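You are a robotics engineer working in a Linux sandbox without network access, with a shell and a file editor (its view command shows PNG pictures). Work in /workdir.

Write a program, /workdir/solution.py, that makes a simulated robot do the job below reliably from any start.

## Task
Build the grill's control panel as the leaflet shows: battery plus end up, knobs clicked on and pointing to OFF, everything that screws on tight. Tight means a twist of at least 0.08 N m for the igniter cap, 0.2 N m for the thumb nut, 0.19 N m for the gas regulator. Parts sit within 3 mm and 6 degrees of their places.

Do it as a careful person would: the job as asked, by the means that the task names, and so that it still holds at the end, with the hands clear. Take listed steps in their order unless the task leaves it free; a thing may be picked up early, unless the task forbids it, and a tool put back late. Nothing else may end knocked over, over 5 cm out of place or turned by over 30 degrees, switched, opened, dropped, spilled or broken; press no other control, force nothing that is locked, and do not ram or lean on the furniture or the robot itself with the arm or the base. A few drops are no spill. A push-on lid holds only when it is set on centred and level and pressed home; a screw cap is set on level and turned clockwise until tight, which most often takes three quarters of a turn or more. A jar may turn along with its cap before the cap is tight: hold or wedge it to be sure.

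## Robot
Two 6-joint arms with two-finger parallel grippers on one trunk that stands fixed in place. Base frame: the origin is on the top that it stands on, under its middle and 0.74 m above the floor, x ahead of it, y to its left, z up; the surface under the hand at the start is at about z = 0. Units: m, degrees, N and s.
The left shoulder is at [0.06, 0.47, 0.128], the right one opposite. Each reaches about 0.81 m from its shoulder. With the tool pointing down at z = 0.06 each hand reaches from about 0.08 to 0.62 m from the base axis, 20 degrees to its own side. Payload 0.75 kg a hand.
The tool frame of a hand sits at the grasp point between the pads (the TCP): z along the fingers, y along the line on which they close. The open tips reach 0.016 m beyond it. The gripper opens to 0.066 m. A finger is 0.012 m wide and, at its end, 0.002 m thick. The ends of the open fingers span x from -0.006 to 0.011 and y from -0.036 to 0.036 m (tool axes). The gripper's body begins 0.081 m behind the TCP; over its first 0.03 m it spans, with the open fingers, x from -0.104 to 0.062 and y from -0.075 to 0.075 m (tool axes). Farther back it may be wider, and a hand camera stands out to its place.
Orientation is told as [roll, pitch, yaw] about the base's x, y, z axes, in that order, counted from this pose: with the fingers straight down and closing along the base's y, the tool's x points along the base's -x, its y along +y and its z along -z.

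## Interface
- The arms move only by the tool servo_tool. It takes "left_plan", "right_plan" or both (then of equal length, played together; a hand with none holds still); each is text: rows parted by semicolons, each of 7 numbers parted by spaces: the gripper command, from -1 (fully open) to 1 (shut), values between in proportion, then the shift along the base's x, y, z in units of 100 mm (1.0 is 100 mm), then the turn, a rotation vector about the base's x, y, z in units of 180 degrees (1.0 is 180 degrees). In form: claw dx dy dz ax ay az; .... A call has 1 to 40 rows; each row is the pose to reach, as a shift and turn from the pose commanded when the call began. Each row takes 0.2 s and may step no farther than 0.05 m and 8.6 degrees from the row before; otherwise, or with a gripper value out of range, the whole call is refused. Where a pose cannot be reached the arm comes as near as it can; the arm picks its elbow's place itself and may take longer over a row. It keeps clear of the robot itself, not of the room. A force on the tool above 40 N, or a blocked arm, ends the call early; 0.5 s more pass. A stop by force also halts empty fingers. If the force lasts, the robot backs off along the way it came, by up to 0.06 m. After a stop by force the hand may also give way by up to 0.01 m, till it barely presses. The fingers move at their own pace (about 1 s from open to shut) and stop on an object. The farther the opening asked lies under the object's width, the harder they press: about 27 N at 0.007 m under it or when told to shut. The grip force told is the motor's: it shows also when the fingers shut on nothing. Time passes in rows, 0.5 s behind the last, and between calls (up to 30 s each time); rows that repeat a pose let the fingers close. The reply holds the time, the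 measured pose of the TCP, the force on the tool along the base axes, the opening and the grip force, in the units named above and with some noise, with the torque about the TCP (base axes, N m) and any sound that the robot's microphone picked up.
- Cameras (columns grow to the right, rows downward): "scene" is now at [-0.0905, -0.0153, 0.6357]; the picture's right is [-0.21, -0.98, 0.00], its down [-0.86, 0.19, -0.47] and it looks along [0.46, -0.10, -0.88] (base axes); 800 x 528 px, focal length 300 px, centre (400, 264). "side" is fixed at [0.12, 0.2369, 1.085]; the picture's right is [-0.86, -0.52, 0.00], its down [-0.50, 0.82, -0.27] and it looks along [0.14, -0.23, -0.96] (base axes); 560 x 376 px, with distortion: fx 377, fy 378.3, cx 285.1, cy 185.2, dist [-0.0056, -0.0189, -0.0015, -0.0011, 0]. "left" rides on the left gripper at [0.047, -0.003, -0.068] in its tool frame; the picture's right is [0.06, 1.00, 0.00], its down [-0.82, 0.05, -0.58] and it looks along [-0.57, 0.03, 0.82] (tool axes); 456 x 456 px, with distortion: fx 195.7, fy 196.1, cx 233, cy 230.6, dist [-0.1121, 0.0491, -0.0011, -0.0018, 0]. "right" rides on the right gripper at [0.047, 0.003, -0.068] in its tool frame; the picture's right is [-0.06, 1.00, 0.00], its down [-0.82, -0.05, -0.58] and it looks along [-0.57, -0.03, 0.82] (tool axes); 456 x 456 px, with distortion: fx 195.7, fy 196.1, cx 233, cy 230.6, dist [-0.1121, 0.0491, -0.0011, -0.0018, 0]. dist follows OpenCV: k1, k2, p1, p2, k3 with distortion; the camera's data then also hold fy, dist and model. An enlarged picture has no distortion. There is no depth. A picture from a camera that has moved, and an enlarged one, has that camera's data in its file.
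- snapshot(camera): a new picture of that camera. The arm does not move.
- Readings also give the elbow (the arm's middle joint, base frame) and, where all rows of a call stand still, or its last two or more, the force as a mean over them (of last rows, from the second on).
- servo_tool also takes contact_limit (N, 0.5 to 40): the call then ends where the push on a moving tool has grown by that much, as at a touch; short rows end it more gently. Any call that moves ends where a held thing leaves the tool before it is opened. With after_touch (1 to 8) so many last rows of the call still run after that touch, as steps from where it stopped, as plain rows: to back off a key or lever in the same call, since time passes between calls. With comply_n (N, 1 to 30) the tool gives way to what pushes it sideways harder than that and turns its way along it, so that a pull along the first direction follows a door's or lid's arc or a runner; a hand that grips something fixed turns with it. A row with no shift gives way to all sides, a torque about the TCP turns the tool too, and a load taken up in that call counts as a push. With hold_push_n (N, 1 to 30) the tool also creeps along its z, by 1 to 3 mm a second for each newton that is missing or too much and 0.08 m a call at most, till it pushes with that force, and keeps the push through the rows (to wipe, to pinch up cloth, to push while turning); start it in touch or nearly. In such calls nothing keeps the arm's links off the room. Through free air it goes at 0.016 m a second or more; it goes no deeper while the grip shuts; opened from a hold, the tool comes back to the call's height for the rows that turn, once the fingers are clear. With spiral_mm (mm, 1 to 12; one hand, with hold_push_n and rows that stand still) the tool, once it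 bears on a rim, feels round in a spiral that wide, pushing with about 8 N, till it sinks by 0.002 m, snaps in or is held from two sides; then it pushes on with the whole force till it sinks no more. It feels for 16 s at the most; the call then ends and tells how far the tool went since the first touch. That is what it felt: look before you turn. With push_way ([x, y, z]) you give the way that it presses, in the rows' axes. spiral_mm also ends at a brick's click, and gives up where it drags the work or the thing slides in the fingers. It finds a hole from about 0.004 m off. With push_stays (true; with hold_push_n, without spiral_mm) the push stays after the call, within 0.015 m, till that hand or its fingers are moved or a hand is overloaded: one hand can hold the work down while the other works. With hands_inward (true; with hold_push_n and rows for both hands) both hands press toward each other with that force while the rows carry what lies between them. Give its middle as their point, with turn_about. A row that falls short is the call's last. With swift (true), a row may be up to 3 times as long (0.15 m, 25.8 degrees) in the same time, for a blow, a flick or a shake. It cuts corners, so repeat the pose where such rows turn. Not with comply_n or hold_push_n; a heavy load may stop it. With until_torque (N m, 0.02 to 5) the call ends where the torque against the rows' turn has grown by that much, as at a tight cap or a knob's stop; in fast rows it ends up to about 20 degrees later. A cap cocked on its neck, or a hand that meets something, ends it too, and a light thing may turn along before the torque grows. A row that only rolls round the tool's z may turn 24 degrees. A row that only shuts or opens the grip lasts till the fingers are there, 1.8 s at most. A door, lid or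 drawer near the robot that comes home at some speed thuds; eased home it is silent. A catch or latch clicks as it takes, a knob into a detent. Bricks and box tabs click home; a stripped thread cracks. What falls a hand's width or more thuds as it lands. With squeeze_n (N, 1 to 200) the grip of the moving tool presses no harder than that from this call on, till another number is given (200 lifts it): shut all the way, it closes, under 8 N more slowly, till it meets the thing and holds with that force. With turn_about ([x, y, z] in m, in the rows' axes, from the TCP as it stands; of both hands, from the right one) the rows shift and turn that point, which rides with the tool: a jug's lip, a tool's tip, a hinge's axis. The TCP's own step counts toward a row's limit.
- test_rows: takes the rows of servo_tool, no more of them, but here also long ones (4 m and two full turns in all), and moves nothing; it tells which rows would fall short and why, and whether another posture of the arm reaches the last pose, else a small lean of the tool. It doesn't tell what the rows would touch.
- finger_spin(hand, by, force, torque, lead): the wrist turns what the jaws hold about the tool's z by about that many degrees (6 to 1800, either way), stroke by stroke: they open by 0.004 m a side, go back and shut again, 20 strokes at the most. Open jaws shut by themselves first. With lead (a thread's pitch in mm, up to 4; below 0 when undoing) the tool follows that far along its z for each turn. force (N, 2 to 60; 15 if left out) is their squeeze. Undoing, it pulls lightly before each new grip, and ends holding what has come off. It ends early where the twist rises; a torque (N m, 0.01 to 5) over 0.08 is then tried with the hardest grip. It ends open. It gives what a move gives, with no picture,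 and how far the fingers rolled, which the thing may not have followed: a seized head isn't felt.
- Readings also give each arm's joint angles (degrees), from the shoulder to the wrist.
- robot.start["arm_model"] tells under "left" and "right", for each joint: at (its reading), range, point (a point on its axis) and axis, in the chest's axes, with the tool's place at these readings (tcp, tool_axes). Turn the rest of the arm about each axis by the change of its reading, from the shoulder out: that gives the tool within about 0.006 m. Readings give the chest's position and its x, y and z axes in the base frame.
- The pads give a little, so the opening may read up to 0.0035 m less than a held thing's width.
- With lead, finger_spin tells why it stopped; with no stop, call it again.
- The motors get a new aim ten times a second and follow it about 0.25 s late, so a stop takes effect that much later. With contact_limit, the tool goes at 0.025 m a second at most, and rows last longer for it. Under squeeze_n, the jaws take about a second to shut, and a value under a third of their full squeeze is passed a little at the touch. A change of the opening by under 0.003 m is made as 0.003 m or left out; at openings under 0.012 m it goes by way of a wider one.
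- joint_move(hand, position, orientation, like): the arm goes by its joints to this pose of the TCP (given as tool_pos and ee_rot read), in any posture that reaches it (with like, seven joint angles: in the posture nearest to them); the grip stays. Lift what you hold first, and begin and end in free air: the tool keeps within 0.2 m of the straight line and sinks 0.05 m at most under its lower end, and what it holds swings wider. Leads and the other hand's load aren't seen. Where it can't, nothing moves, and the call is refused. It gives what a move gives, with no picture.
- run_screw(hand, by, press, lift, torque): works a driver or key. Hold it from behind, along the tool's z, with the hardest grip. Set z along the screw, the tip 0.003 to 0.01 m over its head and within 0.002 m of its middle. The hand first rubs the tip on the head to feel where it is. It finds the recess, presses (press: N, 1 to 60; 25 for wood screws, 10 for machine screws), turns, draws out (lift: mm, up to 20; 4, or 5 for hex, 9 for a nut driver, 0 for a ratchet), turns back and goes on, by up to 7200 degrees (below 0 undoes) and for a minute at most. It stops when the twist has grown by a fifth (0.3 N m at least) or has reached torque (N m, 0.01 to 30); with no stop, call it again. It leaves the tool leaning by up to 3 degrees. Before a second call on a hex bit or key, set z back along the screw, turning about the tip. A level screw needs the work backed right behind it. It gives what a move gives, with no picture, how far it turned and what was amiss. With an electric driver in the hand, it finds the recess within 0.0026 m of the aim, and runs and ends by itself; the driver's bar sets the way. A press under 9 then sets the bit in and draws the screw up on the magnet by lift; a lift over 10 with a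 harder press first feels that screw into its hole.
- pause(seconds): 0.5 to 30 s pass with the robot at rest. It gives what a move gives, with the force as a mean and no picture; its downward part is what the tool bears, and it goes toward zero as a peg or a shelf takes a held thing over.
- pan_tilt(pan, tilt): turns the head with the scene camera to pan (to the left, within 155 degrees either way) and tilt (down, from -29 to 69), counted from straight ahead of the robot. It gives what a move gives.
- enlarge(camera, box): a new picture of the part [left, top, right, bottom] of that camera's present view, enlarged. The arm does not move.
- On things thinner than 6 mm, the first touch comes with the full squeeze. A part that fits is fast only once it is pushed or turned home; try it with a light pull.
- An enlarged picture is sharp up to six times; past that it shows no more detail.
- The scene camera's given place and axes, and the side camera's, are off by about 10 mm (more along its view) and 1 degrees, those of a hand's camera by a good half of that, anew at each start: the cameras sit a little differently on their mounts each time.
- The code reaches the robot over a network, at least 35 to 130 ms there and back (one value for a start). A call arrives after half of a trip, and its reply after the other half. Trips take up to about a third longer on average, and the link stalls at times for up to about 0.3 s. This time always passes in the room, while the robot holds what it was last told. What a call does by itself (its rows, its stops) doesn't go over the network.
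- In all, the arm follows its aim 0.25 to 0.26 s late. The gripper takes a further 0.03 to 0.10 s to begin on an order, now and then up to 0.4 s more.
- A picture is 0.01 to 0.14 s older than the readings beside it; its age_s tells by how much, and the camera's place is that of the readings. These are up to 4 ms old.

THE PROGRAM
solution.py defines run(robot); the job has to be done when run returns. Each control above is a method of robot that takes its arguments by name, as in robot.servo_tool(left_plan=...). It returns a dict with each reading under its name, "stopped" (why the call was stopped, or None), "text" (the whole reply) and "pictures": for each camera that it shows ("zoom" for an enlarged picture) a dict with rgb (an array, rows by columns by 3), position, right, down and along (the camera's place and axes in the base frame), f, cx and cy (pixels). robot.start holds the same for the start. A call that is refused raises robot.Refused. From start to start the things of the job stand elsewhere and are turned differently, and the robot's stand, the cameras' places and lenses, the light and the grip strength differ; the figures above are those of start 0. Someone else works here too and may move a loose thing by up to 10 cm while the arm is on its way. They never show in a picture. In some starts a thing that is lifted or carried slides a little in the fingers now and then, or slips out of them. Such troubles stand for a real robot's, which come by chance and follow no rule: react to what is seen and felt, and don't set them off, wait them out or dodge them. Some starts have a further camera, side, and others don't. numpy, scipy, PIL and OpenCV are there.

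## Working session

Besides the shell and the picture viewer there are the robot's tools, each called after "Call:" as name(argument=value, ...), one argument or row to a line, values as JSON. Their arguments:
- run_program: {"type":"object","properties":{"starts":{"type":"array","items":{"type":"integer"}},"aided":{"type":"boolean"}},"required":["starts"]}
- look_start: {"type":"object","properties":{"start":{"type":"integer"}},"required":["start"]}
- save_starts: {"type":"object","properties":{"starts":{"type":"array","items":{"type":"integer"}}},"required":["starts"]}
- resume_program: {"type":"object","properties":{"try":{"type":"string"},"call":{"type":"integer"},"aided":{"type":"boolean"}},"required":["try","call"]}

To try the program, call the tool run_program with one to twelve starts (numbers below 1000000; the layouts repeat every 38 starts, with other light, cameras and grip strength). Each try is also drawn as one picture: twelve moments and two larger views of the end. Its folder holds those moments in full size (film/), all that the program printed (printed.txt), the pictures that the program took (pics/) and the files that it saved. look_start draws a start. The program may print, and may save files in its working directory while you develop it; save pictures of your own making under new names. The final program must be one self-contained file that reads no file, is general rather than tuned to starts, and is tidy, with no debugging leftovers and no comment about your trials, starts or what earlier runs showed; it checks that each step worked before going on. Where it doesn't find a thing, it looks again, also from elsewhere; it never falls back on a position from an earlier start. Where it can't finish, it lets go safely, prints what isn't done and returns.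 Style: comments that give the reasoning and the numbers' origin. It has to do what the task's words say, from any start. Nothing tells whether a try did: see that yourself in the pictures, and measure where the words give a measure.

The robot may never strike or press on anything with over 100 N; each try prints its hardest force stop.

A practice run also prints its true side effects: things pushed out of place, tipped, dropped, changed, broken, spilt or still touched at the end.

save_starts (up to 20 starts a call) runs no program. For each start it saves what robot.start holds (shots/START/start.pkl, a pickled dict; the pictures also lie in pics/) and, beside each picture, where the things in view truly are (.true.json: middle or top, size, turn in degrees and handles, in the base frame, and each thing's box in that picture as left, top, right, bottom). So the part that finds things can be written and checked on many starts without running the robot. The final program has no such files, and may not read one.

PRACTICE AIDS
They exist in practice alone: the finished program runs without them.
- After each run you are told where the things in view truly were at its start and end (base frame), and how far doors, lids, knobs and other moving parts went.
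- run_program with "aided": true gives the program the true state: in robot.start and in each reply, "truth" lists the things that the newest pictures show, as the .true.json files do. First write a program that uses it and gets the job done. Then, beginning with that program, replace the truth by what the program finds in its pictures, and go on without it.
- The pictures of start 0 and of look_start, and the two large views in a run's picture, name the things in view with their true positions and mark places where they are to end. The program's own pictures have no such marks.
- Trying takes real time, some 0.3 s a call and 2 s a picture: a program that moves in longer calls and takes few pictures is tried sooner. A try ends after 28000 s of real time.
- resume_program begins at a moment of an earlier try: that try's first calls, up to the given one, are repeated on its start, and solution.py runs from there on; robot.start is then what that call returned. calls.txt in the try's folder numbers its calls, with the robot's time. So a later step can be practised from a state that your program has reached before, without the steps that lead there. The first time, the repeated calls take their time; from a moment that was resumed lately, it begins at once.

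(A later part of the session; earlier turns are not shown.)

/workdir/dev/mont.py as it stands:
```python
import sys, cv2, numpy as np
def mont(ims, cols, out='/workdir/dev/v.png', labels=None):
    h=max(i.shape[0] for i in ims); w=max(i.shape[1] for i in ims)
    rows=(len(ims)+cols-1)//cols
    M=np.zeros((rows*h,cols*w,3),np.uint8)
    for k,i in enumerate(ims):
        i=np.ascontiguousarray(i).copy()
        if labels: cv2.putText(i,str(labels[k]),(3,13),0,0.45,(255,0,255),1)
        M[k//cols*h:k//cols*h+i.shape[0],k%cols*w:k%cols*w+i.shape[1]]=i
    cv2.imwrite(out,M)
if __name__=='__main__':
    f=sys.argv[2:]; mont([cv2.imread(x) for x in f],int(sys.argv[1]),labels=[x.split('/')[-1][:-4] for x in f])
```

View /workdir/dev/v.png

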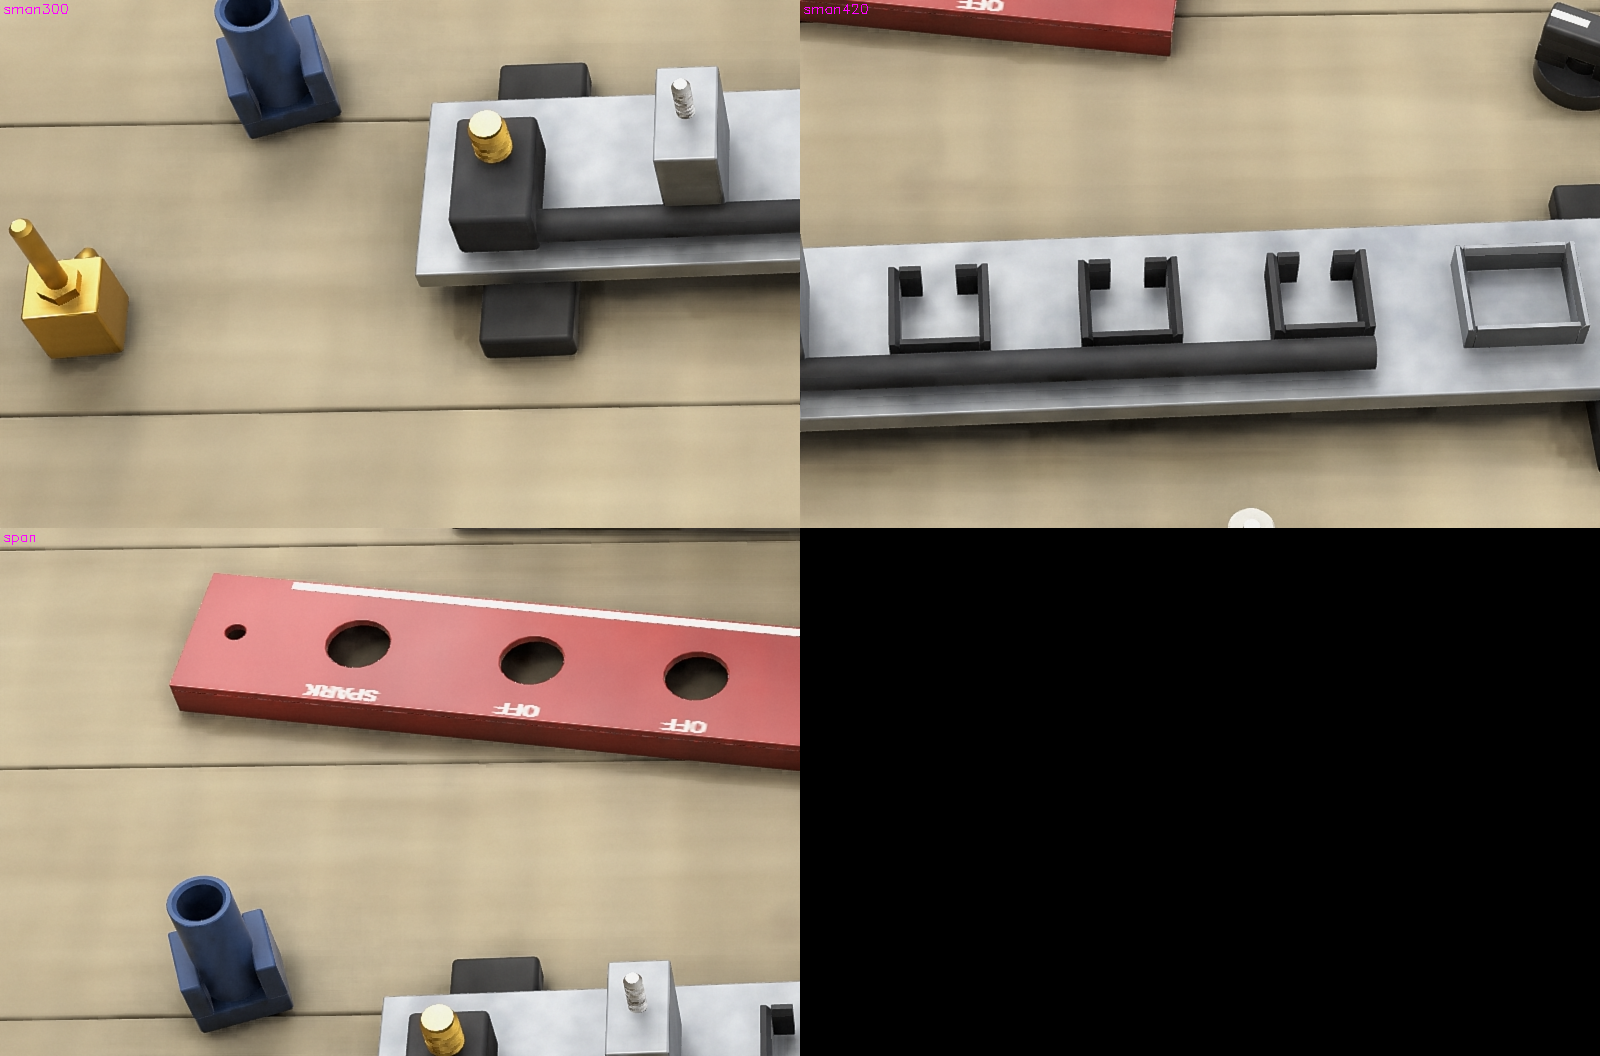

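```bash
mkdir -p /workdir/src; cd /workdir/src; cat > p0_head.py <<'EOF'
"""Builds the grill's control panel."""
import itertools

import cv2
import numpy as np
from scipy.spatial import ConvexHull
from scipy.spatial.transform import Rotation

# Lengths are in millimetres and angles in degrees throughout; only the calls to the robot convert.
# A pose is a 4 x 4 matrix.

X, Y, Z = np.eye(3)


def unit(v):
    v = np.asarray(v, float)
    return v / np.maximum(np.linalg.norm(v, axis=-1, keepdims=True), 1e-12)


def pose(at=(0, 0, 0), turn=(0, 0, 0)):
    """The pose at a point, turned by a rotation vector or a rotation matrix."""
    T = np.eye(4)
    turn = np.asarray(turn, float)
    T[:3, :3] = turn if turn.ndim == 2 else cv2.Rodrigues(np.radians(turn))[0]
    T[:3, 3] = at
    return T


def inv(T):
    return pose(-T[:3, :3].T @ T[:3, 3], T[:3, :3].T)


def carry(T, points):
    return np.asarray(points, float) @ T[:3, :3].T + T[:3, 3]


def turn_of(R):
    return Rotation.from_matrix(R[:3, :3]).as_rotvec(degrees=True)


def gap(A, B):
    """Shift and turn, in the outer axes, that take pose A to pose B."""
    return np.r_[B[:3, 3] - A[:3, 3], turn_of(B[:3, :3] @ A[:3, :3].T)]


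def moved(T, step):
    """The inverse of gap: pose T after a shift, and a turn about its own origin."""
    return pose(T[:3, 3] + step[:3], pose(turn=step[3:])[:3, :3] @ T[:3, :3])


def shifted(T, shift):
    return pose(T[:3, 3] + shift, T[:3, :3])


def yaw_of(T):
    return np.degrees(np.arctan2(T[1, 0], T[0, 0]))


def angle_between(a, b):
    return np.degrees(np.arccos(np.clip(unit(a) @ unit(b), -1, 1)))


def swing(a, b):
    """The smallest turn that takes direction a to direction b."""
    return unit(np.cross(a, b)) * angle_between(a, b)


def wrap(angle, period=360.0):
    return (angle + period / 2) % period - period / 2


def length(v):
    return float(np.linalg.norm(v))
EOF
cat > p1_shape.py <<'EOF'


# ---------------------------------------------------------------------------------------------
# Shapes: what a thing looks like from any side
# ---------------------------------------------------------------------------------------------

class Shape:
    """A rigid thing made of convex solids and turned profiles, kept as points along its edges
    (to fit it to a picture), points on its faces (for its colours) and planes (for what it hides)."""

    def __init__(self, step=1.5):
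        self.step = step
        self.edges = np.zeros((0, 13))      # point, direction, normals of both faces, rounding
        self.walls = np.zeros((0, 16))      # point on the axis, axes (3 x 3), radius, normal (r, z), side
        self.faces = np.zeros((0, 6))       # point, normal
        self.paint = []                     # colour name of each face point
        self.solids = []                    # planes of each convex solid
        self.corners = np.zeros((0, 3))

    def _along(self, a, b, step=None):
        n = int(length(b - a) / (step or self.step) + 0.731)
        return a + (b - a) * ((np.arange(n) + 0.5) / max(n, 1))[:, None]

    def _edge(self, p, t, n1, n2, rounding=0.0):
        rows = np.empty((len(p), 13))
        rows[:, :3], rows[:, 3:6], rows[:, 6:9], rows[:, 9:12], rows[:, 12] = p, t, n1, n2, rounding
        self.edges = np.vstack([self.edges, rows])

    def _face(self, p, n, paint):
        self.faces = np.vstack([self.faces, np.hstack([p, np.broadcast_to(n, p.shape)])])
        self.paint += [paint] * len(p)

    def _block(self, corners):
        planes = ConvexHull(corners).equations
        self.solids.append(planes[np.sort(np.unique(planes.round(3) + 0.0, axis=0, return_index=True)[1])])
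        self.corners = np.vstack([self.corners, corners])
        return self.solids[-1]

    def solid(self, corners, paint, rounding=0.0):
        """The convex hull of the corners, grown by the rounding."""
        corners = np.array(corners, float)
        planes = self._block(corners)
        on = np.abs(corners @ planes[:, :3].T + planes[:, 3]) < 0.02
        for i, j in itertools.combinations(range(len(corners)), 2):
            sides = planes[on[i] & on[j], :3]
            if len(sides) == 2 and sides[0] @ sides[1] < 0.95:
                sides = sides[np.argsort(sides @ (1.0, 2.1, 4.3))]
                self._edge(self._along(corners[i], corners[j]), unit(corners[j] - corners[i]), *sides, rounding)
        for plane, ring in zip(planes, on.T):
            n, rim = plane[:3], corners[ring]
            u = unit(rim[1] - rim[0])
            uv = np.array([u, np.cross(n, u)])
            flat = (rim - rim[0]) @ uv.T
            grid = [self._along(lo[None], hi[None], 2 * self.step)[:, 0] for lo, hi in zip(flat.min(0), flat.max(0))]
            p = rim[0] + np.reshape(list(itertools.product(*grid)), (-1, 2)) @ uv
            self._face(p[(p @ planes[:, :3].T + planes[:, 3]).max(1) < 0.05] + n * rounding, n, paint)
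        planes[:, 3] -= 0.7 * rounding
        return self

    def box(self, xs, ys, zs, paint, rounding=0.0):
        spans = [(min(s) + rounding, max(s) - rounding) for s in (xs, ys, zs)]
        return self.solid(list(itertools.product(*spans)), paint, rounding)

    def turned(self, profile, paint, at=(0, 0, 0), axis=Z, hides=True):
        """A profile of (radius, height) points, listed up the outside, turned about an axis."""
        profile = np.array(profile, float)
        frame = pose(at, swing(Z, axis))
        R = frame[:3, :3]
        way = unit(np.diff(profile, axis=0))
        normals = np.c_[way[:, 1], -way[:, 0]]

        def ring(radius, step):
            a = np.linspace(0, 2 * np.pi, max(8, int(2 * np.pi * radius / step)), endpoint=False)
            return np.c_[np.cos(a), np.sin(a), 0 * a]

        for (r, h), before, after in zip(profile[1:-1], normals[:-1], normals[1:]):
            out = ring(r, self.step)
            self._edge(carry(frame, out * r + Z * h), np.cross(Z, out) @ R.T,
                       *[(out * n[0] + Z * n[1]) @ R.T for n in (before, after)])
        paints = [paint] * len(way) if isinstance(paint, str) else paint
        for a, b, n, name in zip(profile[:-1], profile[1:], normals, paints):
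            for r, h in self._along(a, b, 2 * self.step):
                out = ring(r, 2 * self.step)
                self._face(carry(frame, out * r + Z * h), (out * n[0] + Z * n[1]) @ R.T, name)
            if n[0] > 0.05:
                rows = [np.r_[carry(frame, Z * h), R.T.ravel(), r, n, side]
                        for r, h in self._along(a, b) for side in (-1, 1)]
                self.walls = np.vstack([self.walls] + rows)
                if hides:
                    out = ring(2.0, 1.0)
                    self._block(carry(frame, np.vstack([out * r + Z * h for r, h in (a, b)])))
        return self

    def mark(self, corners, normal, paint):
        """A flat patch of another colour: a printed line."""
        corners = np.array(corners, float)
        for a, b in zip(corners, np.roll(corners, -1, axis=0)):
            self._edge(self._along(a, b), unit(b - a), normal, normal)
        self._face(self._along(corners[[0, 3]].mean(0), corners[[1, 2]].mean(0)), normal, paint)
        return self

    def outline(self, eye):
        """Points and directions of the edges that face an eye, and which of them these are."""
        p, t, n1, n2, rounding = np.split(self.edges, [3, 6, 9, 12], axis=1)
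        to_eye = unit(eye - p)
        f1, f2 = (n1 * to_eye).sum(1), (n2 * to_eye).sum(1)
        # A rounded edge shows where its surface turns away from the eye, or else at its middle.
        limb = unit(np.cross(t, to_eye))
        limb *= np.sign((limb * (n1 + n2)).sum(1))[:, None]
        crease = np.minimum(f1, f2) > 0
        p = p + rounding * np.where(crease[:, None], unit(n1 + n2), limb)
        shows = (np.maximum(f1, f2) > 0) & ~(crease & (rounding[:, 0] > 0.9))
        # A turned wall shows where it is seen edge on.
        centre, ex, ey, ez, r, nr, nz, side = np.split(self.walls, [3, 6, 9, 12, 13, 14, 15], axis=1)
        cx, cy, cz = (((eye - centre) * e).sum(1, keepdims=True) for e in (ex, ey, ez))
        cosine = (r - nz * cz / nr) / np.maximum(np.hypot(cx, cy), 1e-6)
        a = np.arctan2(cy, cx) + side * np.arccos(np.clip(cosine, -1, 1))
        out = np.cos(a) * ex + np.sin(a) * ey
        return (np.vstack([p, centre + r * out]), np.vstack([t, nr * ez - nz * out]),
                np.r_[shows, np.abs(cosine[:, 0]) < 0.98])

    def hides(self, eye, points, margin=-0.25):
        """Which points lie behind one of the solids, these grown by the margin."""
        hidden = np.zeros(len(points), bool)
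        rays = (points - eye).T
        for planes in self.solids:
            height = (planes[:, :3] @ eye + planes[:, 3] - margin)[:, None]
            rate = planes[:, :3] @ rays
            cut = -height / np.where(rate == 0, 1e-9, rate)
            enter = np.where(rate < 0, cut, 0).max(0)
            leave = np.where(rate >= 0, cut, 1).min(0)
            hidden |= enter < leave
        return hidden


# ---------------------------------------------------------------------------------------------
# Pictures, and fitting a shape to them
# ---------------------------------------------------------------------------------------------

class View:
    """An enlarged (hence undistorted) picture with its camera's pose."""

    def __init__(self, picture, camera):
        self.rgb = np.asarray(picture["rgb"])
        self.smooth = cv2.GaussianBlur(self.rgb.astype(np.float32), (0, 0), 0.9)
        self.camera = camera
        self.f = float(picture["f"])
        self.centre = np.array([picture["cx"], picture["cy"]], float) - 0.5
        self.size = np.array(self.rgb.shape[1::-1])

    def project(self, points):
        p = carry(inv(self.camera), points)
        return self.centre + self.f * p[..., :2] / np.maximum(p[..., 2:], 1.0)

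    def ray(self, pixel):
        return self.camera[:3, :3] @ np.r_[(np.asarray(pixel) - self.centre) / self.f, 1.0]

    def at_height(self, pixel, z):
        ray = self.ray(pixel)
        return self.camera[:3, 3] + ray * (z - self.camera[2, 3]) / ray[2]

    def covers(self, pixels, border=2):
        return ((pixels > border) & (pixels < self.size - 1 - border)).all(-1)

    def unhidden(self, shape, T, points, others):
        """Which points of a shape at pose T are in the picture and behind nothing."""
        eye = self.camera[:3, 3]
        world = carry(T, points)
        index = np.flatnonzero(self.covers(self.project(world)))
        index = index[~shape.hides(carry(inv(T), eye), points[index])]
        for other, where, margin in others:
            back = inv(where)
            index = index[~other.hides(carry(back, eye), carry(back, world[index]), margin)]
        return index

    def outline(self, shape, T, others=()):
        """The visible edge points of a shape at pose T, and their directions, in its own frame."""
        p, t, shows = shape.outline(carry(inv(T), self.camera[:3, 3]))
        index = np.flatnonzero(shows)
        index = index[self.unhidden(shape, T, p[index], others)]
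        return p[index], t[index], index

    def across(self, T, p, t):
        """Pixels of edge points, and the direction across the edge at each."""
        pixels = self.project(carry(T, p))
        along = unit(self.project(carry(T, p + 0.1 * t)) - pixels)
        return pixels, np.c_[-along[:, 1], along[:, 0]]

    def find_edges(self, pixels, normals, reach):
        """For each pixel, how far along its normal a colour step lies, and how clear it is (0 to 1)."""
        steps = np.arange(-int(reach) - 3, int(reach) + 4, dtype=float)
        line = pixels[:, None] + steps[:, None] * normals[:, None]
        profile = 0
        for aside in (-2, 0, 2):
            grid = (line + aside * normals[:, None, ::-1] * (1, -1)).astype(np.float32)
            profile = profile + cv2.remap(self.smooth, grid, None, cv2.INTER_LINEAR, borderMode=cv2.BORDER_REPLICATE)
        slope = np.linalg.norm(profile[:, 2:] - profile[:, :-2], axis=2) / 6
        before, here, after = slope[:, :-2], slope[:, 1:-1], slope[:, 2:]
        offset = steps[2:-2] + np.clip(0.5 * (before - after) / np.minimum(before - 2 * here + after, -1e-6), -0.5, 0.5)
        # Grain gives slopes of about 1.5 grey levels a pixel; true edges give 5 to 100.
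        clear = np.where((here >= before) & (here > after), here ** 2 / (here ** 2 + 30.0), 0) * (here > 2.0)
        best = np.argmax(clear * here ** 0.3 * np.exp(-(offset / reach) ** 2), axis=1)
        rows = np.arange(len(pixels))
        return offset[rows, best], clear[rows, best]


class Fit:
    """A fitted pose; support is the share of the expected edges that were found at it."""

    def __init__(self, T, support, count, information):
        self.T, self.support, self.count, self.information = T, support, count, information


def fit(shape, T, views, spread, others=(), reaches=(12, 8, 5, 3, 2.5, 2), expected=None):
    """Moves a shape from pose T until its edges lie on those of the pictures (Gauss-Newton).
    spread tells how far each shift and turn, in the outer axes, may lie from the expected pose."""
    expected = T if expected is None else expected
    prior = np.diag(1 / np.square(np.array(spread, float)))
    information, support, count = prior, 0.0, 0
    for reach in reaches:
        rows, misses, weights = [], [], []
        for view in views:
            p, t, _ = view.outline(shape, T, others)
            if len(p) == 0:
                continue
            pixels, normals = view.across(T, p, t)
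            offset, clear = view.find_edges(pixels, normals, reach)
            world = carry(T, p)
            q = carry(inv(view.camera), world)
            pull = np.c_[normals, -(normals * q[:, :2]).sum(1) / q[:, 2]] * view.f / q[:, 2:]
            pull = pull @ view.camera[:3, :3].T
            rows.append(np.c_[pull, np.radians(np.cross(world - T[:3, 3], pull))])
            misses.append(offset)
            weights.append(clear)
        if not rows:
            return Fit(T, 0.0, 0, prior)
        J, miss, clear = np.vstack(rows), np.concatenate(misses), np.concatenate(weights)
        step, drift = np.zeros(6), gap(expected, T)
        for scale in np.geomspace(reach, max(reach / 4, 0.8), 5):
            # Neighbouring points err alike, so each counts as if it were good to about 2 pixels.
            weight = clear / (1 + ((miss - J @ step) / scale) ** 2) ** 2 / 4
            information = J.T @ (J * weight[:, None]) + prior
            step = np.linalg.solve(information, J.T @ (weight * miss) - prior @ drift)
        T = moved(T, step)
        support, count = float(np.mean(np.minimum(2 * clear, 1) * (np.abs(miss - J @ step) < 1.6))), len(miss)
    return Fit(T, support, count, information)
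EOF
cat > /workdir/dev/vt.py <<'EOF'
# dev helpers: load the source parts into one namespace
import glob, pickle, sys, time, re
sys.path.insert(0,'/workdir/dev')
from mont import mont
for _f in sorted(glob.glob('/workdir/src/p*.py')):
    exec(compile(open(_f).read(),_f,'exec'))
np.set_printoptions(precision=2,suppress=True,linewidth=170)
def campose(p):
    R=np.array([p['right'],p['down'],p['along']],float).T; u,_,v=np.linalg.svd(R)
    return pose(np.array(p['position'])*1000,u@v)
def draw(view,items,others=(),scale=1,img=None):
    im=cv2.resize(view.rgb[...,::-1],None,fx=scale,fy=scale,interpolation=cv2.INTER_CUBIC) if img is None else img
    im=np.ascontiguousarray(im)
    for shape,T in items:
        p,t,_=view.outline(shape,T,others)
        if not len(p): continue
        px,n=view.across(T,p,t); off,cl=view.find_edges(px,n,2)
        for a,o,c in zip(px,off,cl):
            a=(a+.5)*scale-.5
            cv2.circle(im,(int(a[0]*16),int(a[1]*16)),14,(0,255,0) if abs(o)<1.6 and c>.25 else (255,0,255),-1,cv2.LINE_AA,4)
    return im
def bundle(make,P,views,poses,spread,reaches,free=None,sig=1.0,verbose=True,others=None):
    names=list(free or P); P=dict(P); P0=dict(P); poses=list(poses); exp=list(poses); K=len(names)
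    for reach in reaches:
        S=make(P); Sd=[]
        for n in names:
            for e in (0.004,-0.004):
                s=make({**P,n:P[n]+e})
                if len(s.edges)==len(S.edges) and len(s.walls)==len(S.walls): break
            else: s=S; print('bad',n)
            Sd.append((s,e))
        blocks=[]
        for i,(vs,T) in enumerate(zip(views,poses)):
            for v in vs:
                p,t,idx=v.outline(S,T,others[i] if others else ())
                if len(p)<5: continue
                px,nr=v.across(T,p,t); off,cl=v.find_edges(px,nr,reach)
                w=carry(T,p); q=carry(inv(v.camera),w)
                pull=np.c_[nr,-(nr*q[:,:2]).sum(1)/q[:,2]]*v.f/q[:,2:]@v.camera[:3,:3].T
                eye=carry(inv(T),v.camera[:3,3])
                Jp=np.array([(np.clip((s.outline(eye)[0][idx]-p)/e,-5,5)@T[:3,:3].T*pull).sum(1) for s,e in Sd]).T.reshape(len(p),K)
                blocks.append((i,np.c_[Jp,pull,np.radians(np.cross(w-T[:3,3],pull))],off,cl))
        N=K+6*len(poses); step=np.zeros(N)
        pri=np.r_[np.full(K,1/sig**2),np.tile(1/np.square(np.array(spread,float)),len(poses))]
        drift=np.r_[[P[n]-P0[n] for n in names],np.concatenate([gap(a,b) for a,b in zip(exp,poses)])]
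        for scale in np.geomspace(reach,max(reach/4,.8),5):
            H=np.diag(pri); g=-pri*drift; sup=[]
            for i,J,off,cl in blocks:
                ix=np.r_[np.arange(K),K+6*i+np.arange(6)]; r=off-J@step[ix]
                w=cl/(1+(r/scale)**2)**2/4
                H[np.ix_(ix,ix)]+=J.T@(J*w[:,None]); g[ix]+=J.T@(w*off); sup.append(np.mean(np.minimum(2*cl,1)*(abs(r)<1.6)))
            step=np.linalg.solve(H,g)
        for k,n in enumerate(names): P[n]+=step[k]
        poses=[moved(T,step[K+6*i:K+6*i+6]) for i,T in enumerate(poses)]
    sd=np.sqrt(np.diag(np.linalg.inv(H)))[:K]
    if verbose: print(', '.join(f"{n}={P[n]:.2f}"+(f"(±{s:.1f})" if s>.15 else '') for n,s in zip(names,sd))); print('support',np.round(sup,2))
    return P,poses
EOF
cd /workdir; python3 - <<'EOF'
import pickle,cv2,sys
sys.path.insert(0,'dev')
from mont import mont
pics,log=pickle.load(open('runs/005_start38/data.pkl','rb'))
d={p['tag']:p['rgb'][...,::-1] for p in pics}
c=[d['man-0.1_0'][190:400,200:410],d['man-0.17_1'][150:330,220:400],d['man-0.17_3'][90:270,170:350],d['man-0.1_1'][150:330,200:380]]
import numpy as np
mont([(255*(cv2.resize(x,(600,600),interpolation=cv2.INTER_CUBIC)/255.)**.6).astype(np.uint8) for x in c],2)
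EOF
```

```text
(no output)
```

View /workdir/dev/v.png

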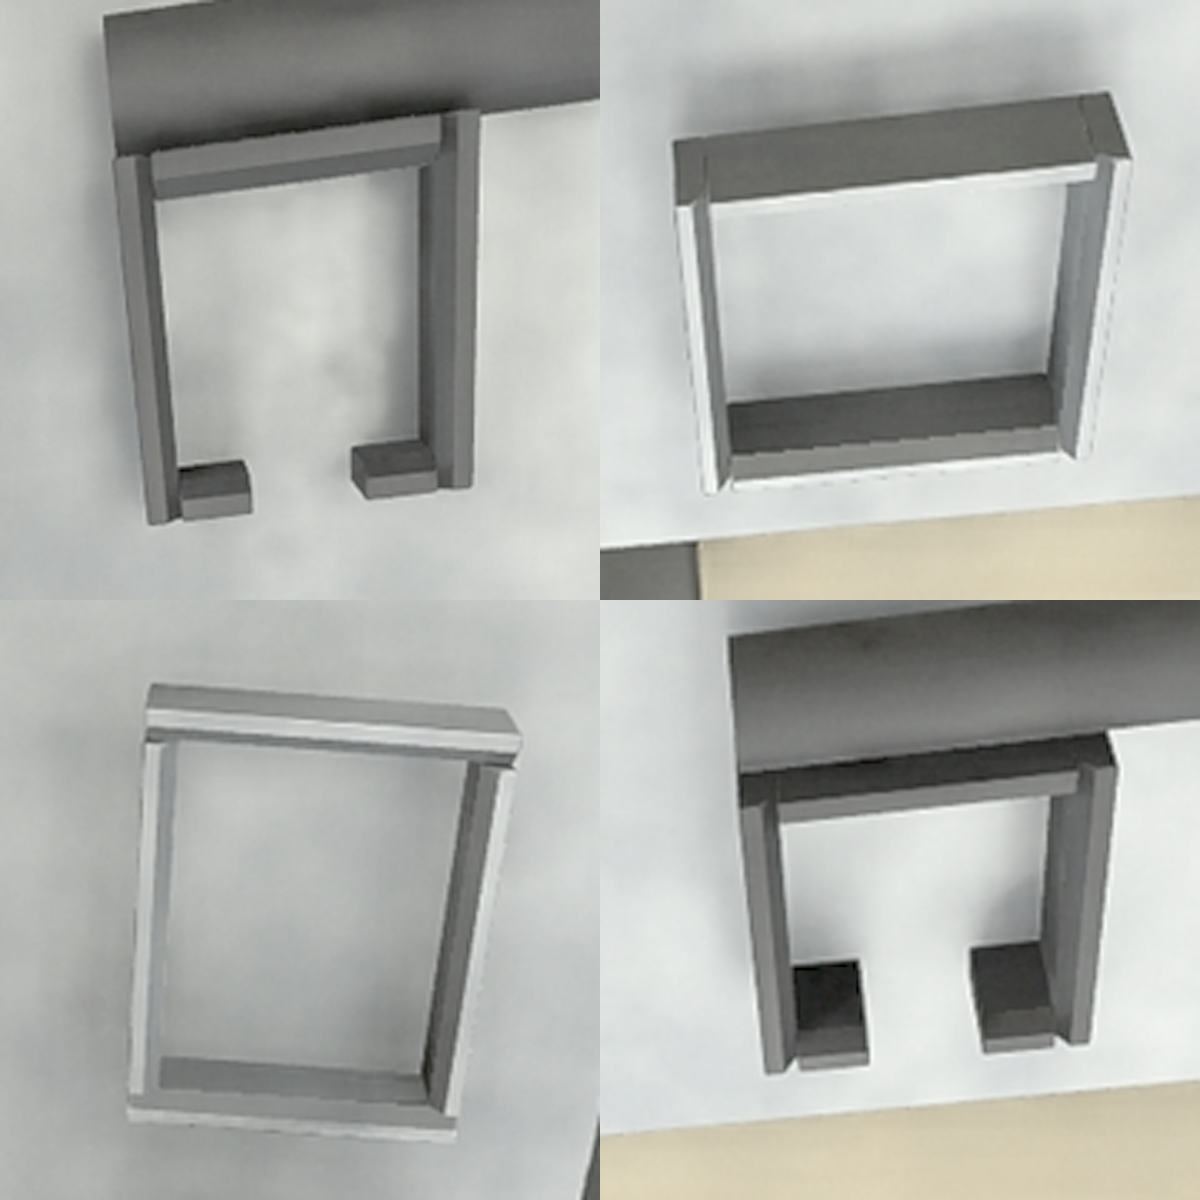

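```bash
cd /workdir; cat >> src/p1_shape.py <<'EOF'


def search(shape, T, view, reach, shrink=3, others=()):
    """Slides a shape's outline over a picture, by up to reach pixels. Returns how well the edge
    directions agree at the best place (0 to 1) and the shift to it, in pixels."""
    small = cv2.resize(view.smooth, None, fx=1 / shrink, fy=1 / shrink, interpolation=cv2.INTER_AREA)
    gx, gy = (cv2.Sobel(small, cv2.CV_32F, *d) / 8 for d in ((1, 0), (0, 1)))
    strength = (gx * gx + gy * gy).sum(2) + 40.0
    field = np.dstack([(gx * gx - gy * gy).sum(2), 2 * (gx * gy).sum(2)]) / strength[..., None]
    p, t, _ = view.outline(shape, T, others)
    if len(p) < 10:
        return 0.0, np.zeros(2)
    pixels, n = view.across(T, p, t)
    cells = np.round((pixels + 0.5) / shrink - 0.5).astype(int)
    low, high, pad = cells.min(0), cells.max(0) + 1, int(reach / shrink) + 1
    pattern = np.zeros((*(high - low)[::-1], 2), np.float32)
    np.add.at(pattern, tuple((cells - low).T[::-1]), np.c_[n[:, 0] ** 2 - n[:, 1] ** 2, 2 * n[:, 0] * n[:, 1]])
    field = np.pad(field, ((pad, pad + 1), (pad, pad + 1), (0, 0)))
    score = cv2.matchTemplate(field[low[1]:high[1] + 2 * pad, low[0]:high[0] + 2 * pad], pattern, cv2.TM_CCORR)
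    _, best, _, at = cv2.minMaxLoc(score)
    return best / len(p), (np.array(at) - pad) * float(shrink)
EOF
cat > dev/geo_man.py <<'EOF'
exec(open('/workdir/dev/vt.py').read())
def wall(s,P,at,inward,half,span,paint,z0,z1):
    inward=np.array(inward,float); along=np.cross(Z,inward)
    prof=[(half,z0),(half+P['wt'],z0),(half+P['wt'],z1),(half+P['cw'],z1),(half,z1-P['ch'])]
    s.solid([np.array(at)-inward*d+along*a+Z*z for d,z in prof for a in span],paint)
def man(P):
    s=Shape(2.0); zp=P['zp']
    s.box((-200,200),(-P['pw'],P['pw']),(P['zf'],zp),'steel',0.5)
    for sg in(-1,1): s.box((sg*P['f0'],sg*P['f1']),(-55,55),(0,P['zf2']),'black',2)
    s.box((P['i0'],P['i1']),(P['iy0'],P['iy1']),(zp,P['iz']),'black',2)
    s.turned([(P['ir'],P['iz']),(P['ir'],P['itz']-P['ic']),(P['ir']-P['ic'],P['itz']),(0,P['itz'])],'brass',at=(P['ix'],P['y0'],0))
    s.turned([(P['pr'],-160),(P['pr'],P['px']),(0,P['px'])],'black',at=(0,P['py'],P['pz']),axis=X)
    for x in(P['p1'],P['p2']):
        s.box((x-P['ph'],x+P['ph']),(P['y0']-P['pd'],P['y0']+P['pd']),(zp,P['ptz']),'steel',.7)
        s.turned([(P['sr'],P['ptz']),(P['sr'],P['sz']-P['sc']),(P['sr']-P['sc'],P['sz']),(0,P['sz'])],'steel',at=(x,P['y0'],0))
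    for x,hx,hy,zt,slot in [(P['s1'],P['sh'],P['sh'],P['st'],1),(P['s2'],P['sh'],P['sh'],P['st'],1),(P['s3'],P['sh'],P['sh'],P['st'],1),(P['g'],P['gx'],P['gy'],P['gt'],0)]:
        at=(x,P['y0'],0)
        for sg in(-1,1): wall(s,P,at,sg*X,hx,(-hy-P['wt'],hy+P['wt']),'black',zp,zt)
        wall(s,P,at,Y,hy,(-hx,hx),'black',zp,zt)
        for sp in ([(-hx,-P['sl']),(P['sl'],hx)] if slot else [(-hx,hx)]): wall(s,P,at,-Y,hy,sp,'black',zp,zt)
    return s
P=dict(zp=18,zf=12,zf2=12,pw=35,f0=150,f1=180,i0=-183,i1=-157,iy0=-28,iy1=14,iz=45,ir=6,itz=60,ic=.7,ix=-170,y0=0,pr=6,px=85,py=-22,pz=24,p1=-108,p2=182,ph=10,pd=18,ptz=54,sr=3,sz=71,sc=.8,s1=-55,s2=7,s3=69,sh=12.5,st=28,g=135,gx=16.5,gy=13.5,gt=28,wt=3,cw=1.5,ch=2.5,sl=5.5)
if __name__=='__main__':
    pics,log=pickle.load(open('/workdir/runs/005_start38/data.pkl','rb'))
    sel=[p for p in pics if re.fullmatch(r's?man.*\d',p['tag']) ]
    S=man(P); T0=pose((334,-22,0),(0,0,-88)); views=[];poses=[]
    for p in sel:
        v=View(p,campose(p)); sc,sh=search(S,T0,v,90,4)
        c=v.project(T0[:3,3]*0+v.at_height(v.size/2,30))
        Rr=pose(turn=swing(v.ray(c),v.ray(c+sh))); e=pose(v.camera[:3,3])
        T=e@Rr@inv(e)@T0
        f=fit(S,T,[v],[8,8,8,3,3,3],reaches=(20,14,10,8,6))
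        print(p['tag'],round(sc,2),sh,round(f.support,2),gap(T0,f.T))
        views.append([v]); poses.append(f.T)
    P,poses=bundle(man,P,views,poses,[10,10,10,3,3,3],(14,12,10,8,6,6,4,3,2),sig=2)
    pickle.dump((P,poses),open('/workdir/dev/man.pkl','wb'))
    S=man(P); mont([draw(v[0],[(S,T)]) for v,T in list(zip(views,poses))[0:24:2]],4)
EOF
time python3 dev/geo_man.py
```

```text
man0.14_0 0.51 [-8. -8.] 0.52 [-7.08 -1.67 14.02 -3.99  0.59 -2.09]
man0.14_1 0.55 [ 0. -8.] 0.47 [-8.88 -0.32  6.18 -1.65  2.63 -1.75]
man0.14_2 0.63 [ 4. -8.] 0.5 [-5.64 -3.1   7.37 -2.87  0.55 -1.39]
man0.14_3 0.56 [-8. 12.] 0.54 [-5.55 -3.43  3.16 -0.13  1.59 -1.65]
man0.08_0 0.49 [12. -4.] 0.47 [-4.88  2.69 -1.02  0.92  1.05 -1.62]
man0.08_1 0.62 [ 8. -8.] 0.52 [-6.21  3.11  1.18  0.43  2.98 -0.84]
man0.08_2 0.54 [ 4. -8.] 0.5 [-5.35 -1.45  4.93 -3.08  0.18 -1.92]
man0.08_3 0.52 [-8. 12.] 0.56 [-4.15 -3.54  4.99 -1.99  1.26 -1.65]
man0.02_0 0.48 [  0. -12.] 0.42 [-4.58 -0.23  3.1  -2.76  2.71 -2.13]
man0.02_1 0.58 [  0. -12.] 0.58 [-10.65   1.49   8.46  -0.54   7.37  -1.68]
man0.02_2 0.48 [8. 4.] 0.48 [-4.02  2.02  0.51 -1.42  1.28 -1.91]
man0.02_3 0.56 [-8. 12.] 0.47 [-3.73 -4.1   3.12 -2.    2.98 -1.97]
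man-0.04_0 0.44 [-8. -4.] 0.51 [-4.63 -2.82  3.12 -3.11  6.19 -3.05]
man-0.04_1 0.57 [ 8. -8.] 0.56 [-8.45  1.1   7.11 -0.36  6.96 -1.92]
man-0.04_2 0.49 [ 0. -4.] 0.53 [-5.35 -2.03  5.82 -1.46  7.98 -2.77]
man-0.04_3 0.51 [-8. 12.] 0.51 [-1.31 -3.59  1.22 -1.9   2.68 -2.36]
man-0.1_0 0.34 [32. 52.] 0.49 [ 12.65   8.91 -11.24  -1.31   2.88   0.35]
man-0.1_1 0.41 [36. 20.] 0.51 [13.35 12.55 -4.33  0.5   1.07  1.55]
man-0.1_2 0.38 [16. 28.] 0.33 [-5.92 15.83 -1.06  2.82  8.25  0.68]
man-0.1_3 0.47 [12.  0.] 0.5 [  7.32  -9.66 -24.1   -4.35  -0.13   0.12]
man-0.17_0 0.25 [24. 32.] 0.45 [ 12.25   9.49 -12.43   0.84  -5.3    0.96]
man-0.17_1 0.4 [32. 16.] 0.43 [ 8.85 11.93 -4.52  1.04 -8.69  1.83]
man-0.17_2 0.31 [ 8. 24.] 0.34 [-2.84 16.5  13.05 10.66 -1.39  0.72]
man-0.17_3 0.34 [8. 0.] 0.59 [  4.74  -9.77 -21.79  -2.03  -1.63   1.07]
sman300 0.68 [ 16. -48.] 0.61 [14.55 -4.45  1.6  -0.58 -0.09 -1.73]
sman340 0.65 [ 16. -44.] 0.55 [11.75 -5.1   5.32 -0.86  0.49 -1.9 ]
sman380 0.6 [ 16. -44.] 0.63 [ 4.37 -5.51 15.12  0.52  1.83 -0.93]
sman420 0.55 [ 20. -32.] 0.6 [ 5.65 -5.69 13.36 -0.16  1.58 -1.45]
zp=19.53(±0.2), zf=11.64(±0.2), zf2=11.85(±0.2), pw=33.79, f0=150.68, f1=180.37, i0=-186.27, i1=-160.54, iy0=-27.03, iy1=12.75, iz=39.86(±0.3), ir=6.01, itz=53.74(±0.2), ic=1.03, ix=-173.38, y0=-0.27, pr=5.41, px=79.88(±0.2), py=-20.71, pz=25.14(±0.2), p1=-110.49, p2=176.56(±0.2), ph=9.92, pd=17.87, ptz=55.45(±0.2), sr=2.95, sz=70.36(±0.3), sc=1.05, s1=-57.98, s2=3.20, s3=64.20, sh=12.59, st=32.91(±0.2), g=129.44, gx=16.38, gy=13.58, gt=30.14(±0.2), wt=3.12, cw=3.15, ch=1.63, sl=5.50
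support [0.92 0.88 0.94 0.92 0.76 0.83 0.85 0.84 0.59 0.77 0.69 0.75 0.74 0.79 0.75 0.74 0.73 0.87 0.64 0.78 0.75 0.55 0.57 0.95 0.97 0.86 0.84 0.85]
real	0m30.075s
user	0m30.472s
sys	0m0.360s
```

View /workdir/dev/v.png

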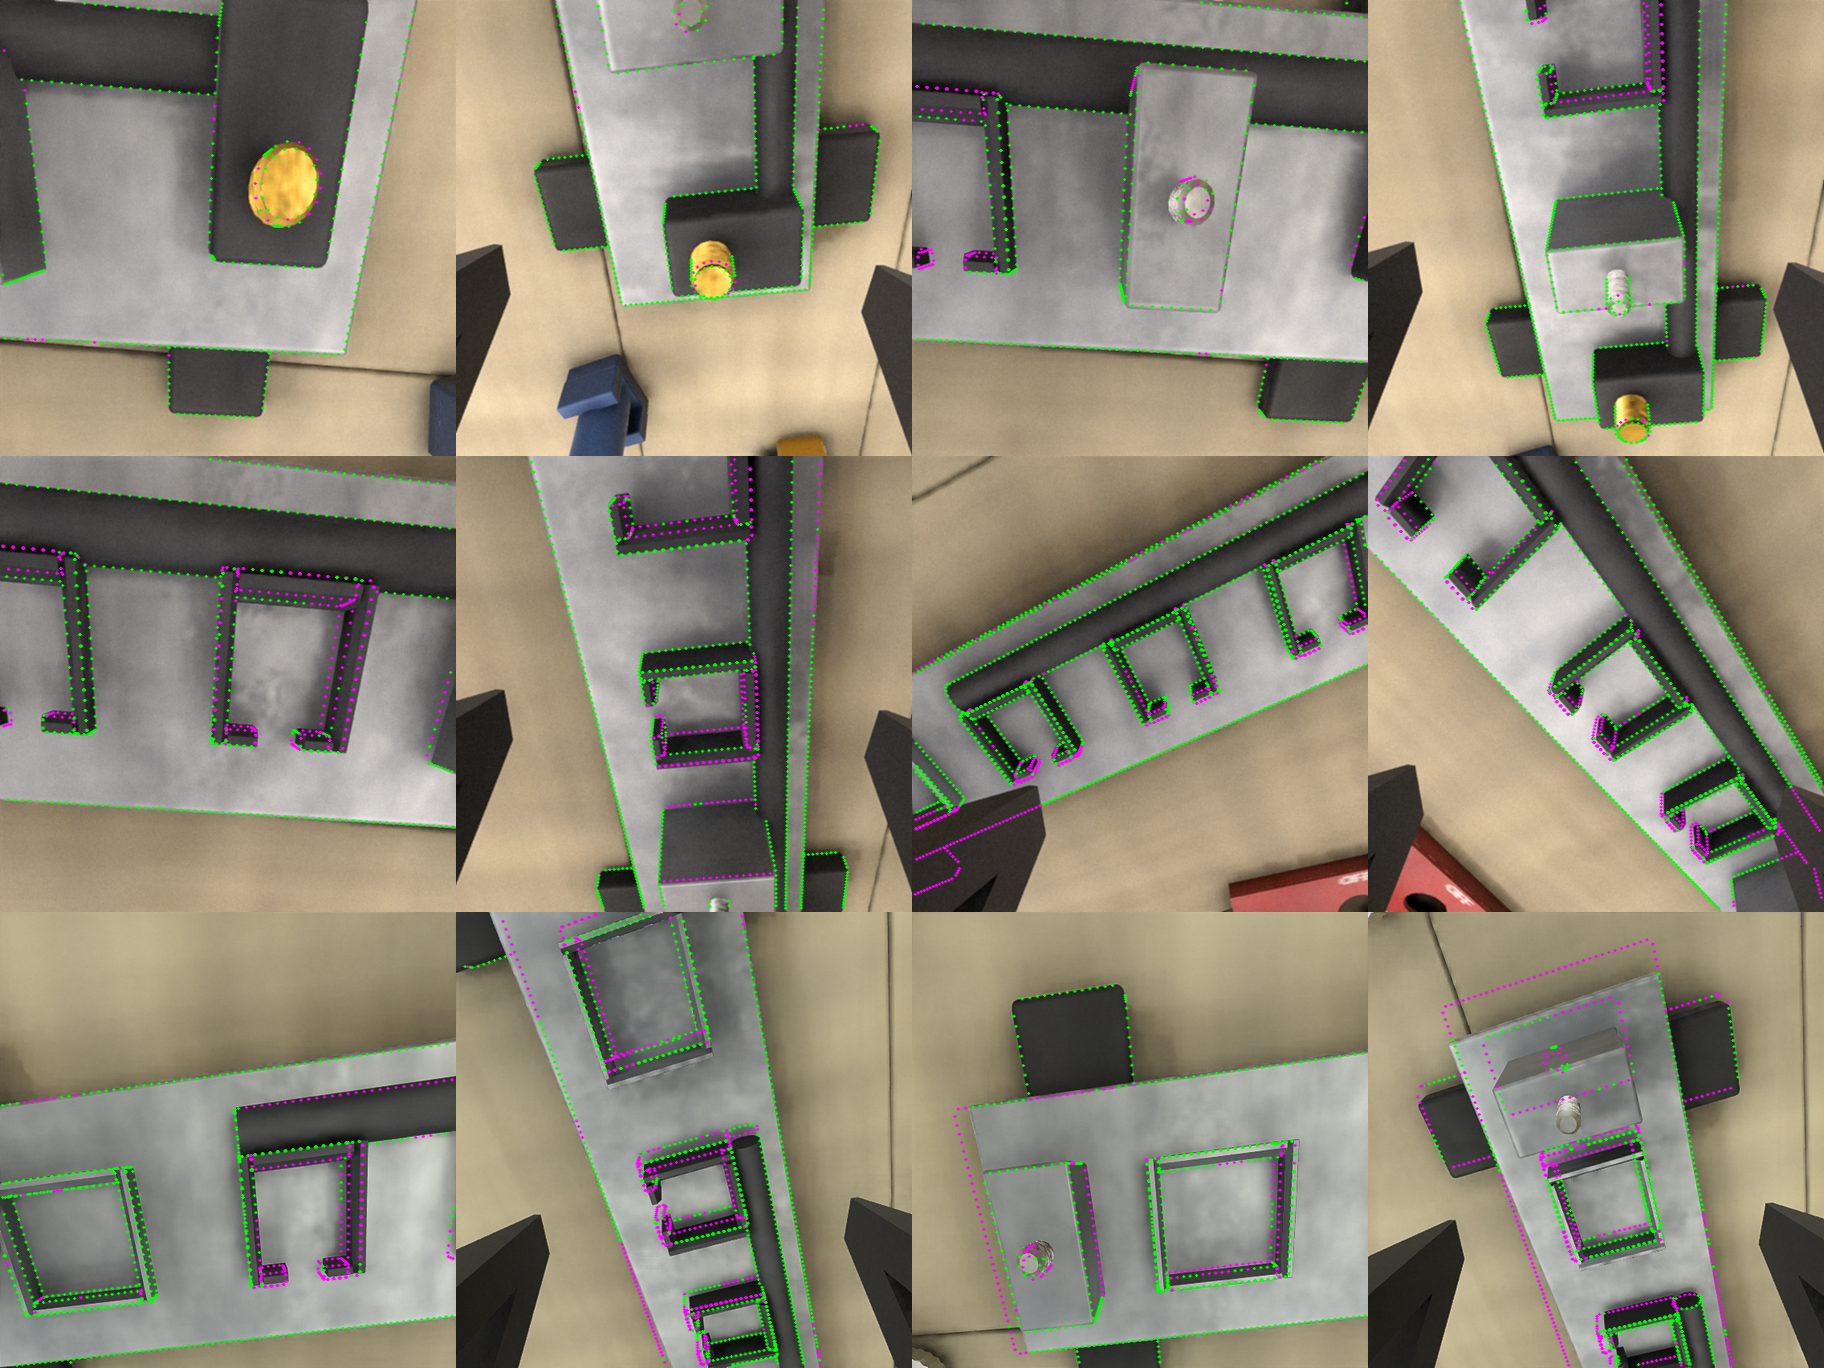

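```bash
cd /workdir; cat > dev/geo_man2.py <<'EOF'
exec(open('/workdir/dev/geo_man.py').read().split("if __name__")[0])
P,_=pickle.load(open('/workdir/dev/man.pkl','rb'))
P={k:v*1.012 for k,v in P.items()}; P.update(cw=1.5,ch=2.5,wt=3,y0=0,p1=-110,p2=181,s1=-57,s2=5,s3=67,g=133,ix=-174,i0=-187,i1=-161,px=83)
pics,log=pickle.load(open('/workdir/runs/005_start38/data.pkl','rb'))
sel=[p for p in pics if re.fullmatch(r's?man.*\d',p['tag']) ]
T0=pose((334,-22,0),(0,0,-88))
for it in range(2):
    S=man(P); views=[];poses=[]
    for p in sel:
        v=View(p,campose(p)); best=None
        for dz in (-12,-4,4):
            Tz=shifted(T0,(0,0,dz))
            sc,sh=search(S,Tz,v,90,4); c=v.size/2
            Rr=pose(turn=swing(v.ray(c),v.ray(c+sh))); e=pose(v.camera[:3,3])
            f=fit(S,e@Rr@inv(e)@Tz,[v],[8,8,8,3,3,3],reaches=(20,14,10,8,6,4,3,2))
            if best is None or f.support>best.support: best=f
        views.append([v]); poses.append(best.T)
    P,poses=bundle(man,P,views,poses,[10,10,10,3,3,3],(8,6,6,4,3,2,2),sig=2,free=[k for k in P if k not in('cw','ch')] if it==0 else None)
pickle.dump((P,poses),open('/workdir/dev/man.pkl','wb'))
for p,T,v in zip(sel,poses,views):
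    Ctrue=T0@inv(T)@v[0].camera
    g=gap(v[0].camera,Ctrue); print(p['tag'],g, 'cam frame',g[:3]@v[0].camera[:3,:3],g[3:]@v[0].camera[:3,:3])
EOF
time python3 dev/geo_man2.py
```

```text
zp=20.48(±0.2), zf=12.46(±0.3), zf2=11.93(±0.3), pw=33.52, f0=151.31, f1=181.07, i0=-186.77, i1=-161.05, iy0=-26.68, iy1=13.02, iz=40.22(±0.3), ir=5.93, itz=53.82(±0.3), ic=0.95, ix=-173.99, y0=0.34, pr=5.40, px=79.61, py=-20.30, pz=25.87(±0.2), p1=-111.32, p2=176.29, ph=9.91, pd=17.77, ptz=55.94(±0.3), sr=2.94, sz=70.82(±0.3), sc=1.01, s1=-58.79, s2=2.56, s3=63.78, sh=12.63, st=33.84(±0.2), g=129.45, gx=16.61, gy=13.64, gt=31.15(±0.2), wt=3.25, sl=5.59
support [0.88 0.91 0.94 0.91 0.76 0.83 0.84 0.8  0.68 0.85 0.74 0.79 0.73 0.81 0.74 0.81 0.75 0.89 0.82 0.79 0.84 0.85 0.83 0.95 0.93 0.9  0.89 0.88]
zp=20.69(±0.2), zf=12.71(±0.2), zf2=12.05(±0.3), pw=33.44, f0=151.25, f1=181.00, i0=-186.75, i1=-161.02, iy0=-26.57, iy1=13.15, iz=40.31(±0.3), ir=5.87, itz=53.67(±0.3), ic=0.86, ix=-173.96, y0=0.68, pr=5.38, px=79.44, py=-20.30, pz=26.22(±0.2), p1=-111.32, p2=176.12, ph=9.93, pd=17.66, ptz=55.86(±0.3), sr=2.93, sz=70.73(±0.3), sc=0.99, s1=-58.81, s2=2.44, s3=63.64, sh=12.60, st=33.75(±0.2), g=129.30, gx=16.58, gy=13.60, gt=30.96(±0.2), wt=3.36, cw=1.50, ch=2.18, sl=5.55
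support [0.82 0.93 0.92 0.9  0.79 0.86 0.86 0.86 0.76 0.84 0.79 0.82 0.74 0.81 0.71 0.82 0.73 0.89 0.79 0.84 0.79 0.8  0.82 0.9  0.94 0.91 0.89 0.88]
man0.14_0 [ 1.61 -1.61 -6.03  1.78  0.06  1.74] cam frame [-1.68 -2.27  5.8 ] [-0.06  2.46 -0.38]
man0.14_1 [ 2.14 -2.4  -5.22  0.77 -1.56  1.56] cam frame [-2.44 -3.21  4.63] [-1.63  1.65 -0.31]
man0.14_2 [ 3.86  0.56 -5.96  1.89  0.21  1.53] cam frame [-3.75 -2.63  5.45] [-1.87  1.19 -1.02]
man0.14_3 [-1.93 -0.91 -3.28  1.59 -0.57  1.44] cam frame [-2.09 -1.52  2.94] [ 1.41  1.58 -0.65]
man0.08_0 [ 0.56 -2.09 -5.7   1.98 -0.56  1.72] cam frame [-2.1  -2.91  4.93] [-0.68  2.58 -0.29]
man0.08_1 [ 2.03 -2.66 -4.86  0.9  -1.6   1.7 ] cam frame [-2.69 -2.97  4.33] [-1.68  1.83 -0.29]
man0.08_2 [ 3.91  1.03 -5.75  1.81  0.1   1.63] cam frame [-3.76 -2.1   5.56] [-1.79  1.17 -1.16]
man0.08_3 [-2.2   1.06 -4.16  0.82 -0.72  1.56] cam frame [-1.88 -3.65  2.53] [ 0.62  1.63 -0.77]
man0.02_0 [-3.34 -1.26 -6.25  1.75 -2.27  2.04] cam frame [-1.04 -6.37  3.2 ] [-2.38  2.47 -0.76]
man0.02_1 [ 1.9  -2.08 -5.53  0.74 -2.    1.86] cam frame [-2.09 -3.56  4.63] [-2.07  1.86 -0.52]
man0.02_2 [ 2.79  2.4  -5.1   1.46 -0.63  1.93] cam frame [-2.54 -0.82  5.7 ] [-1.5   0.77 -1.84]
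man0.02_3 [-5.48  0.4  -4.6   1.08 -2.09  1.81] cam frame [-5.27 -3.99  2.78] [ 0.58  2.91 -0.14]
man-0.04_0 [-4.42 -1.2  -7.33  1.5  -2.12  2.64] cam frame [-3.02 -7.2   3.7 ] [-1.29  3.37 -0.82]
man-0.04_1 [ 1.8  -1.26 -5.3   0.71 -2.06  2.16] cam frame [-1.27 -3.37  4.48] [-2.13  2.09 -0.72]
man-0.04_2 [ 2.04  1.27 -6.24  1.37 -1.72  2.66] cam frame [-0.23 -2.8   6.07] [-2.37  1.43 -2.07]
man-0.04_3 [-5.68  1.08 -4.6   1.04 -2.26  2.13] cam frame [-5.2  -4.57  2.59] [ 0.45  3.22 -0.43]
man-0.1_0 [-1.53 -4.   18.55 -0.06  5.04 -0.77] cam frame [ -4.     9.73 -15.86] [ 5.02 -0.76  0.43]
man-0.1_1 [-12.52  -2.56  10.03  -0.75   1.4   -1.52] cam frame [ -3.06   1.23 -15.9 ] [ 1.33 -1.75  0.21]
man-0.1_2 [  5.69 -11.4   17.81  -1.94   1.67  -0.62] cam frame [ -8.14   2.3  -20.19] [2.28 0.6  1.19]
man-0.1_3 [-2.18 12.52 14.85 -0.1   1.47 -0.64] cam frame [ -0.74  -1.85 -19.44] [ 0.06 -1.57 -0.32]
man-0.17_0 [-5.48 -1.02 17.02 -0.82  3.32 -1.12] cam frame [ -1.28   5.36 -17.04] [ 3.27 -1.48  0.34]
man-0.17_1 [-11.95  -2.11  10.71  -0.65   1.59  -1.55] cam frame [ -2.57   2.14 -15.84] [ 1.52 -1.72  0.29]
man-0.17_2 [  7.53 -12.25  17.36  -1.41   2.25  -0.68] cam frame [-10.19   1.82 -20.03] [1.9  1.11 1.63]
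man-0.17_3 [ 0.87 13.97 16.01 -0.06  2.23 -1.04] cam frame [  2.51  -2.18 -21.  ] [ 0.19 -2.42 -0.42]
sman300 [ 8.54  1.05 -5.7  -0.1   1.2   1.31] cam frame [-1.35 -4.34  9.26] [-1.2  -0.56 -1.2 ]
sman340 [ 7.57 -0.84 -8.99  0.06  1.    1.38] cam frame [ 0.57 -1.87 11.62] [-1.   -0.73 -1.16]
sman380 [  6.51  -2.17 -11.04   0.15   0.84   1.44] cam frame [ 1.94  0.06 12.85] [-0.84 -0.85 -1.17]
sman420 [  5.54   3.5  -11.97  -0.24   0.74   1.22] cam frame [-3.69  1.53 13.05] [-0.73 -0.4  -1.18]
real	0m47.765s
user	0m49.281s
sys	0m0.276s
```

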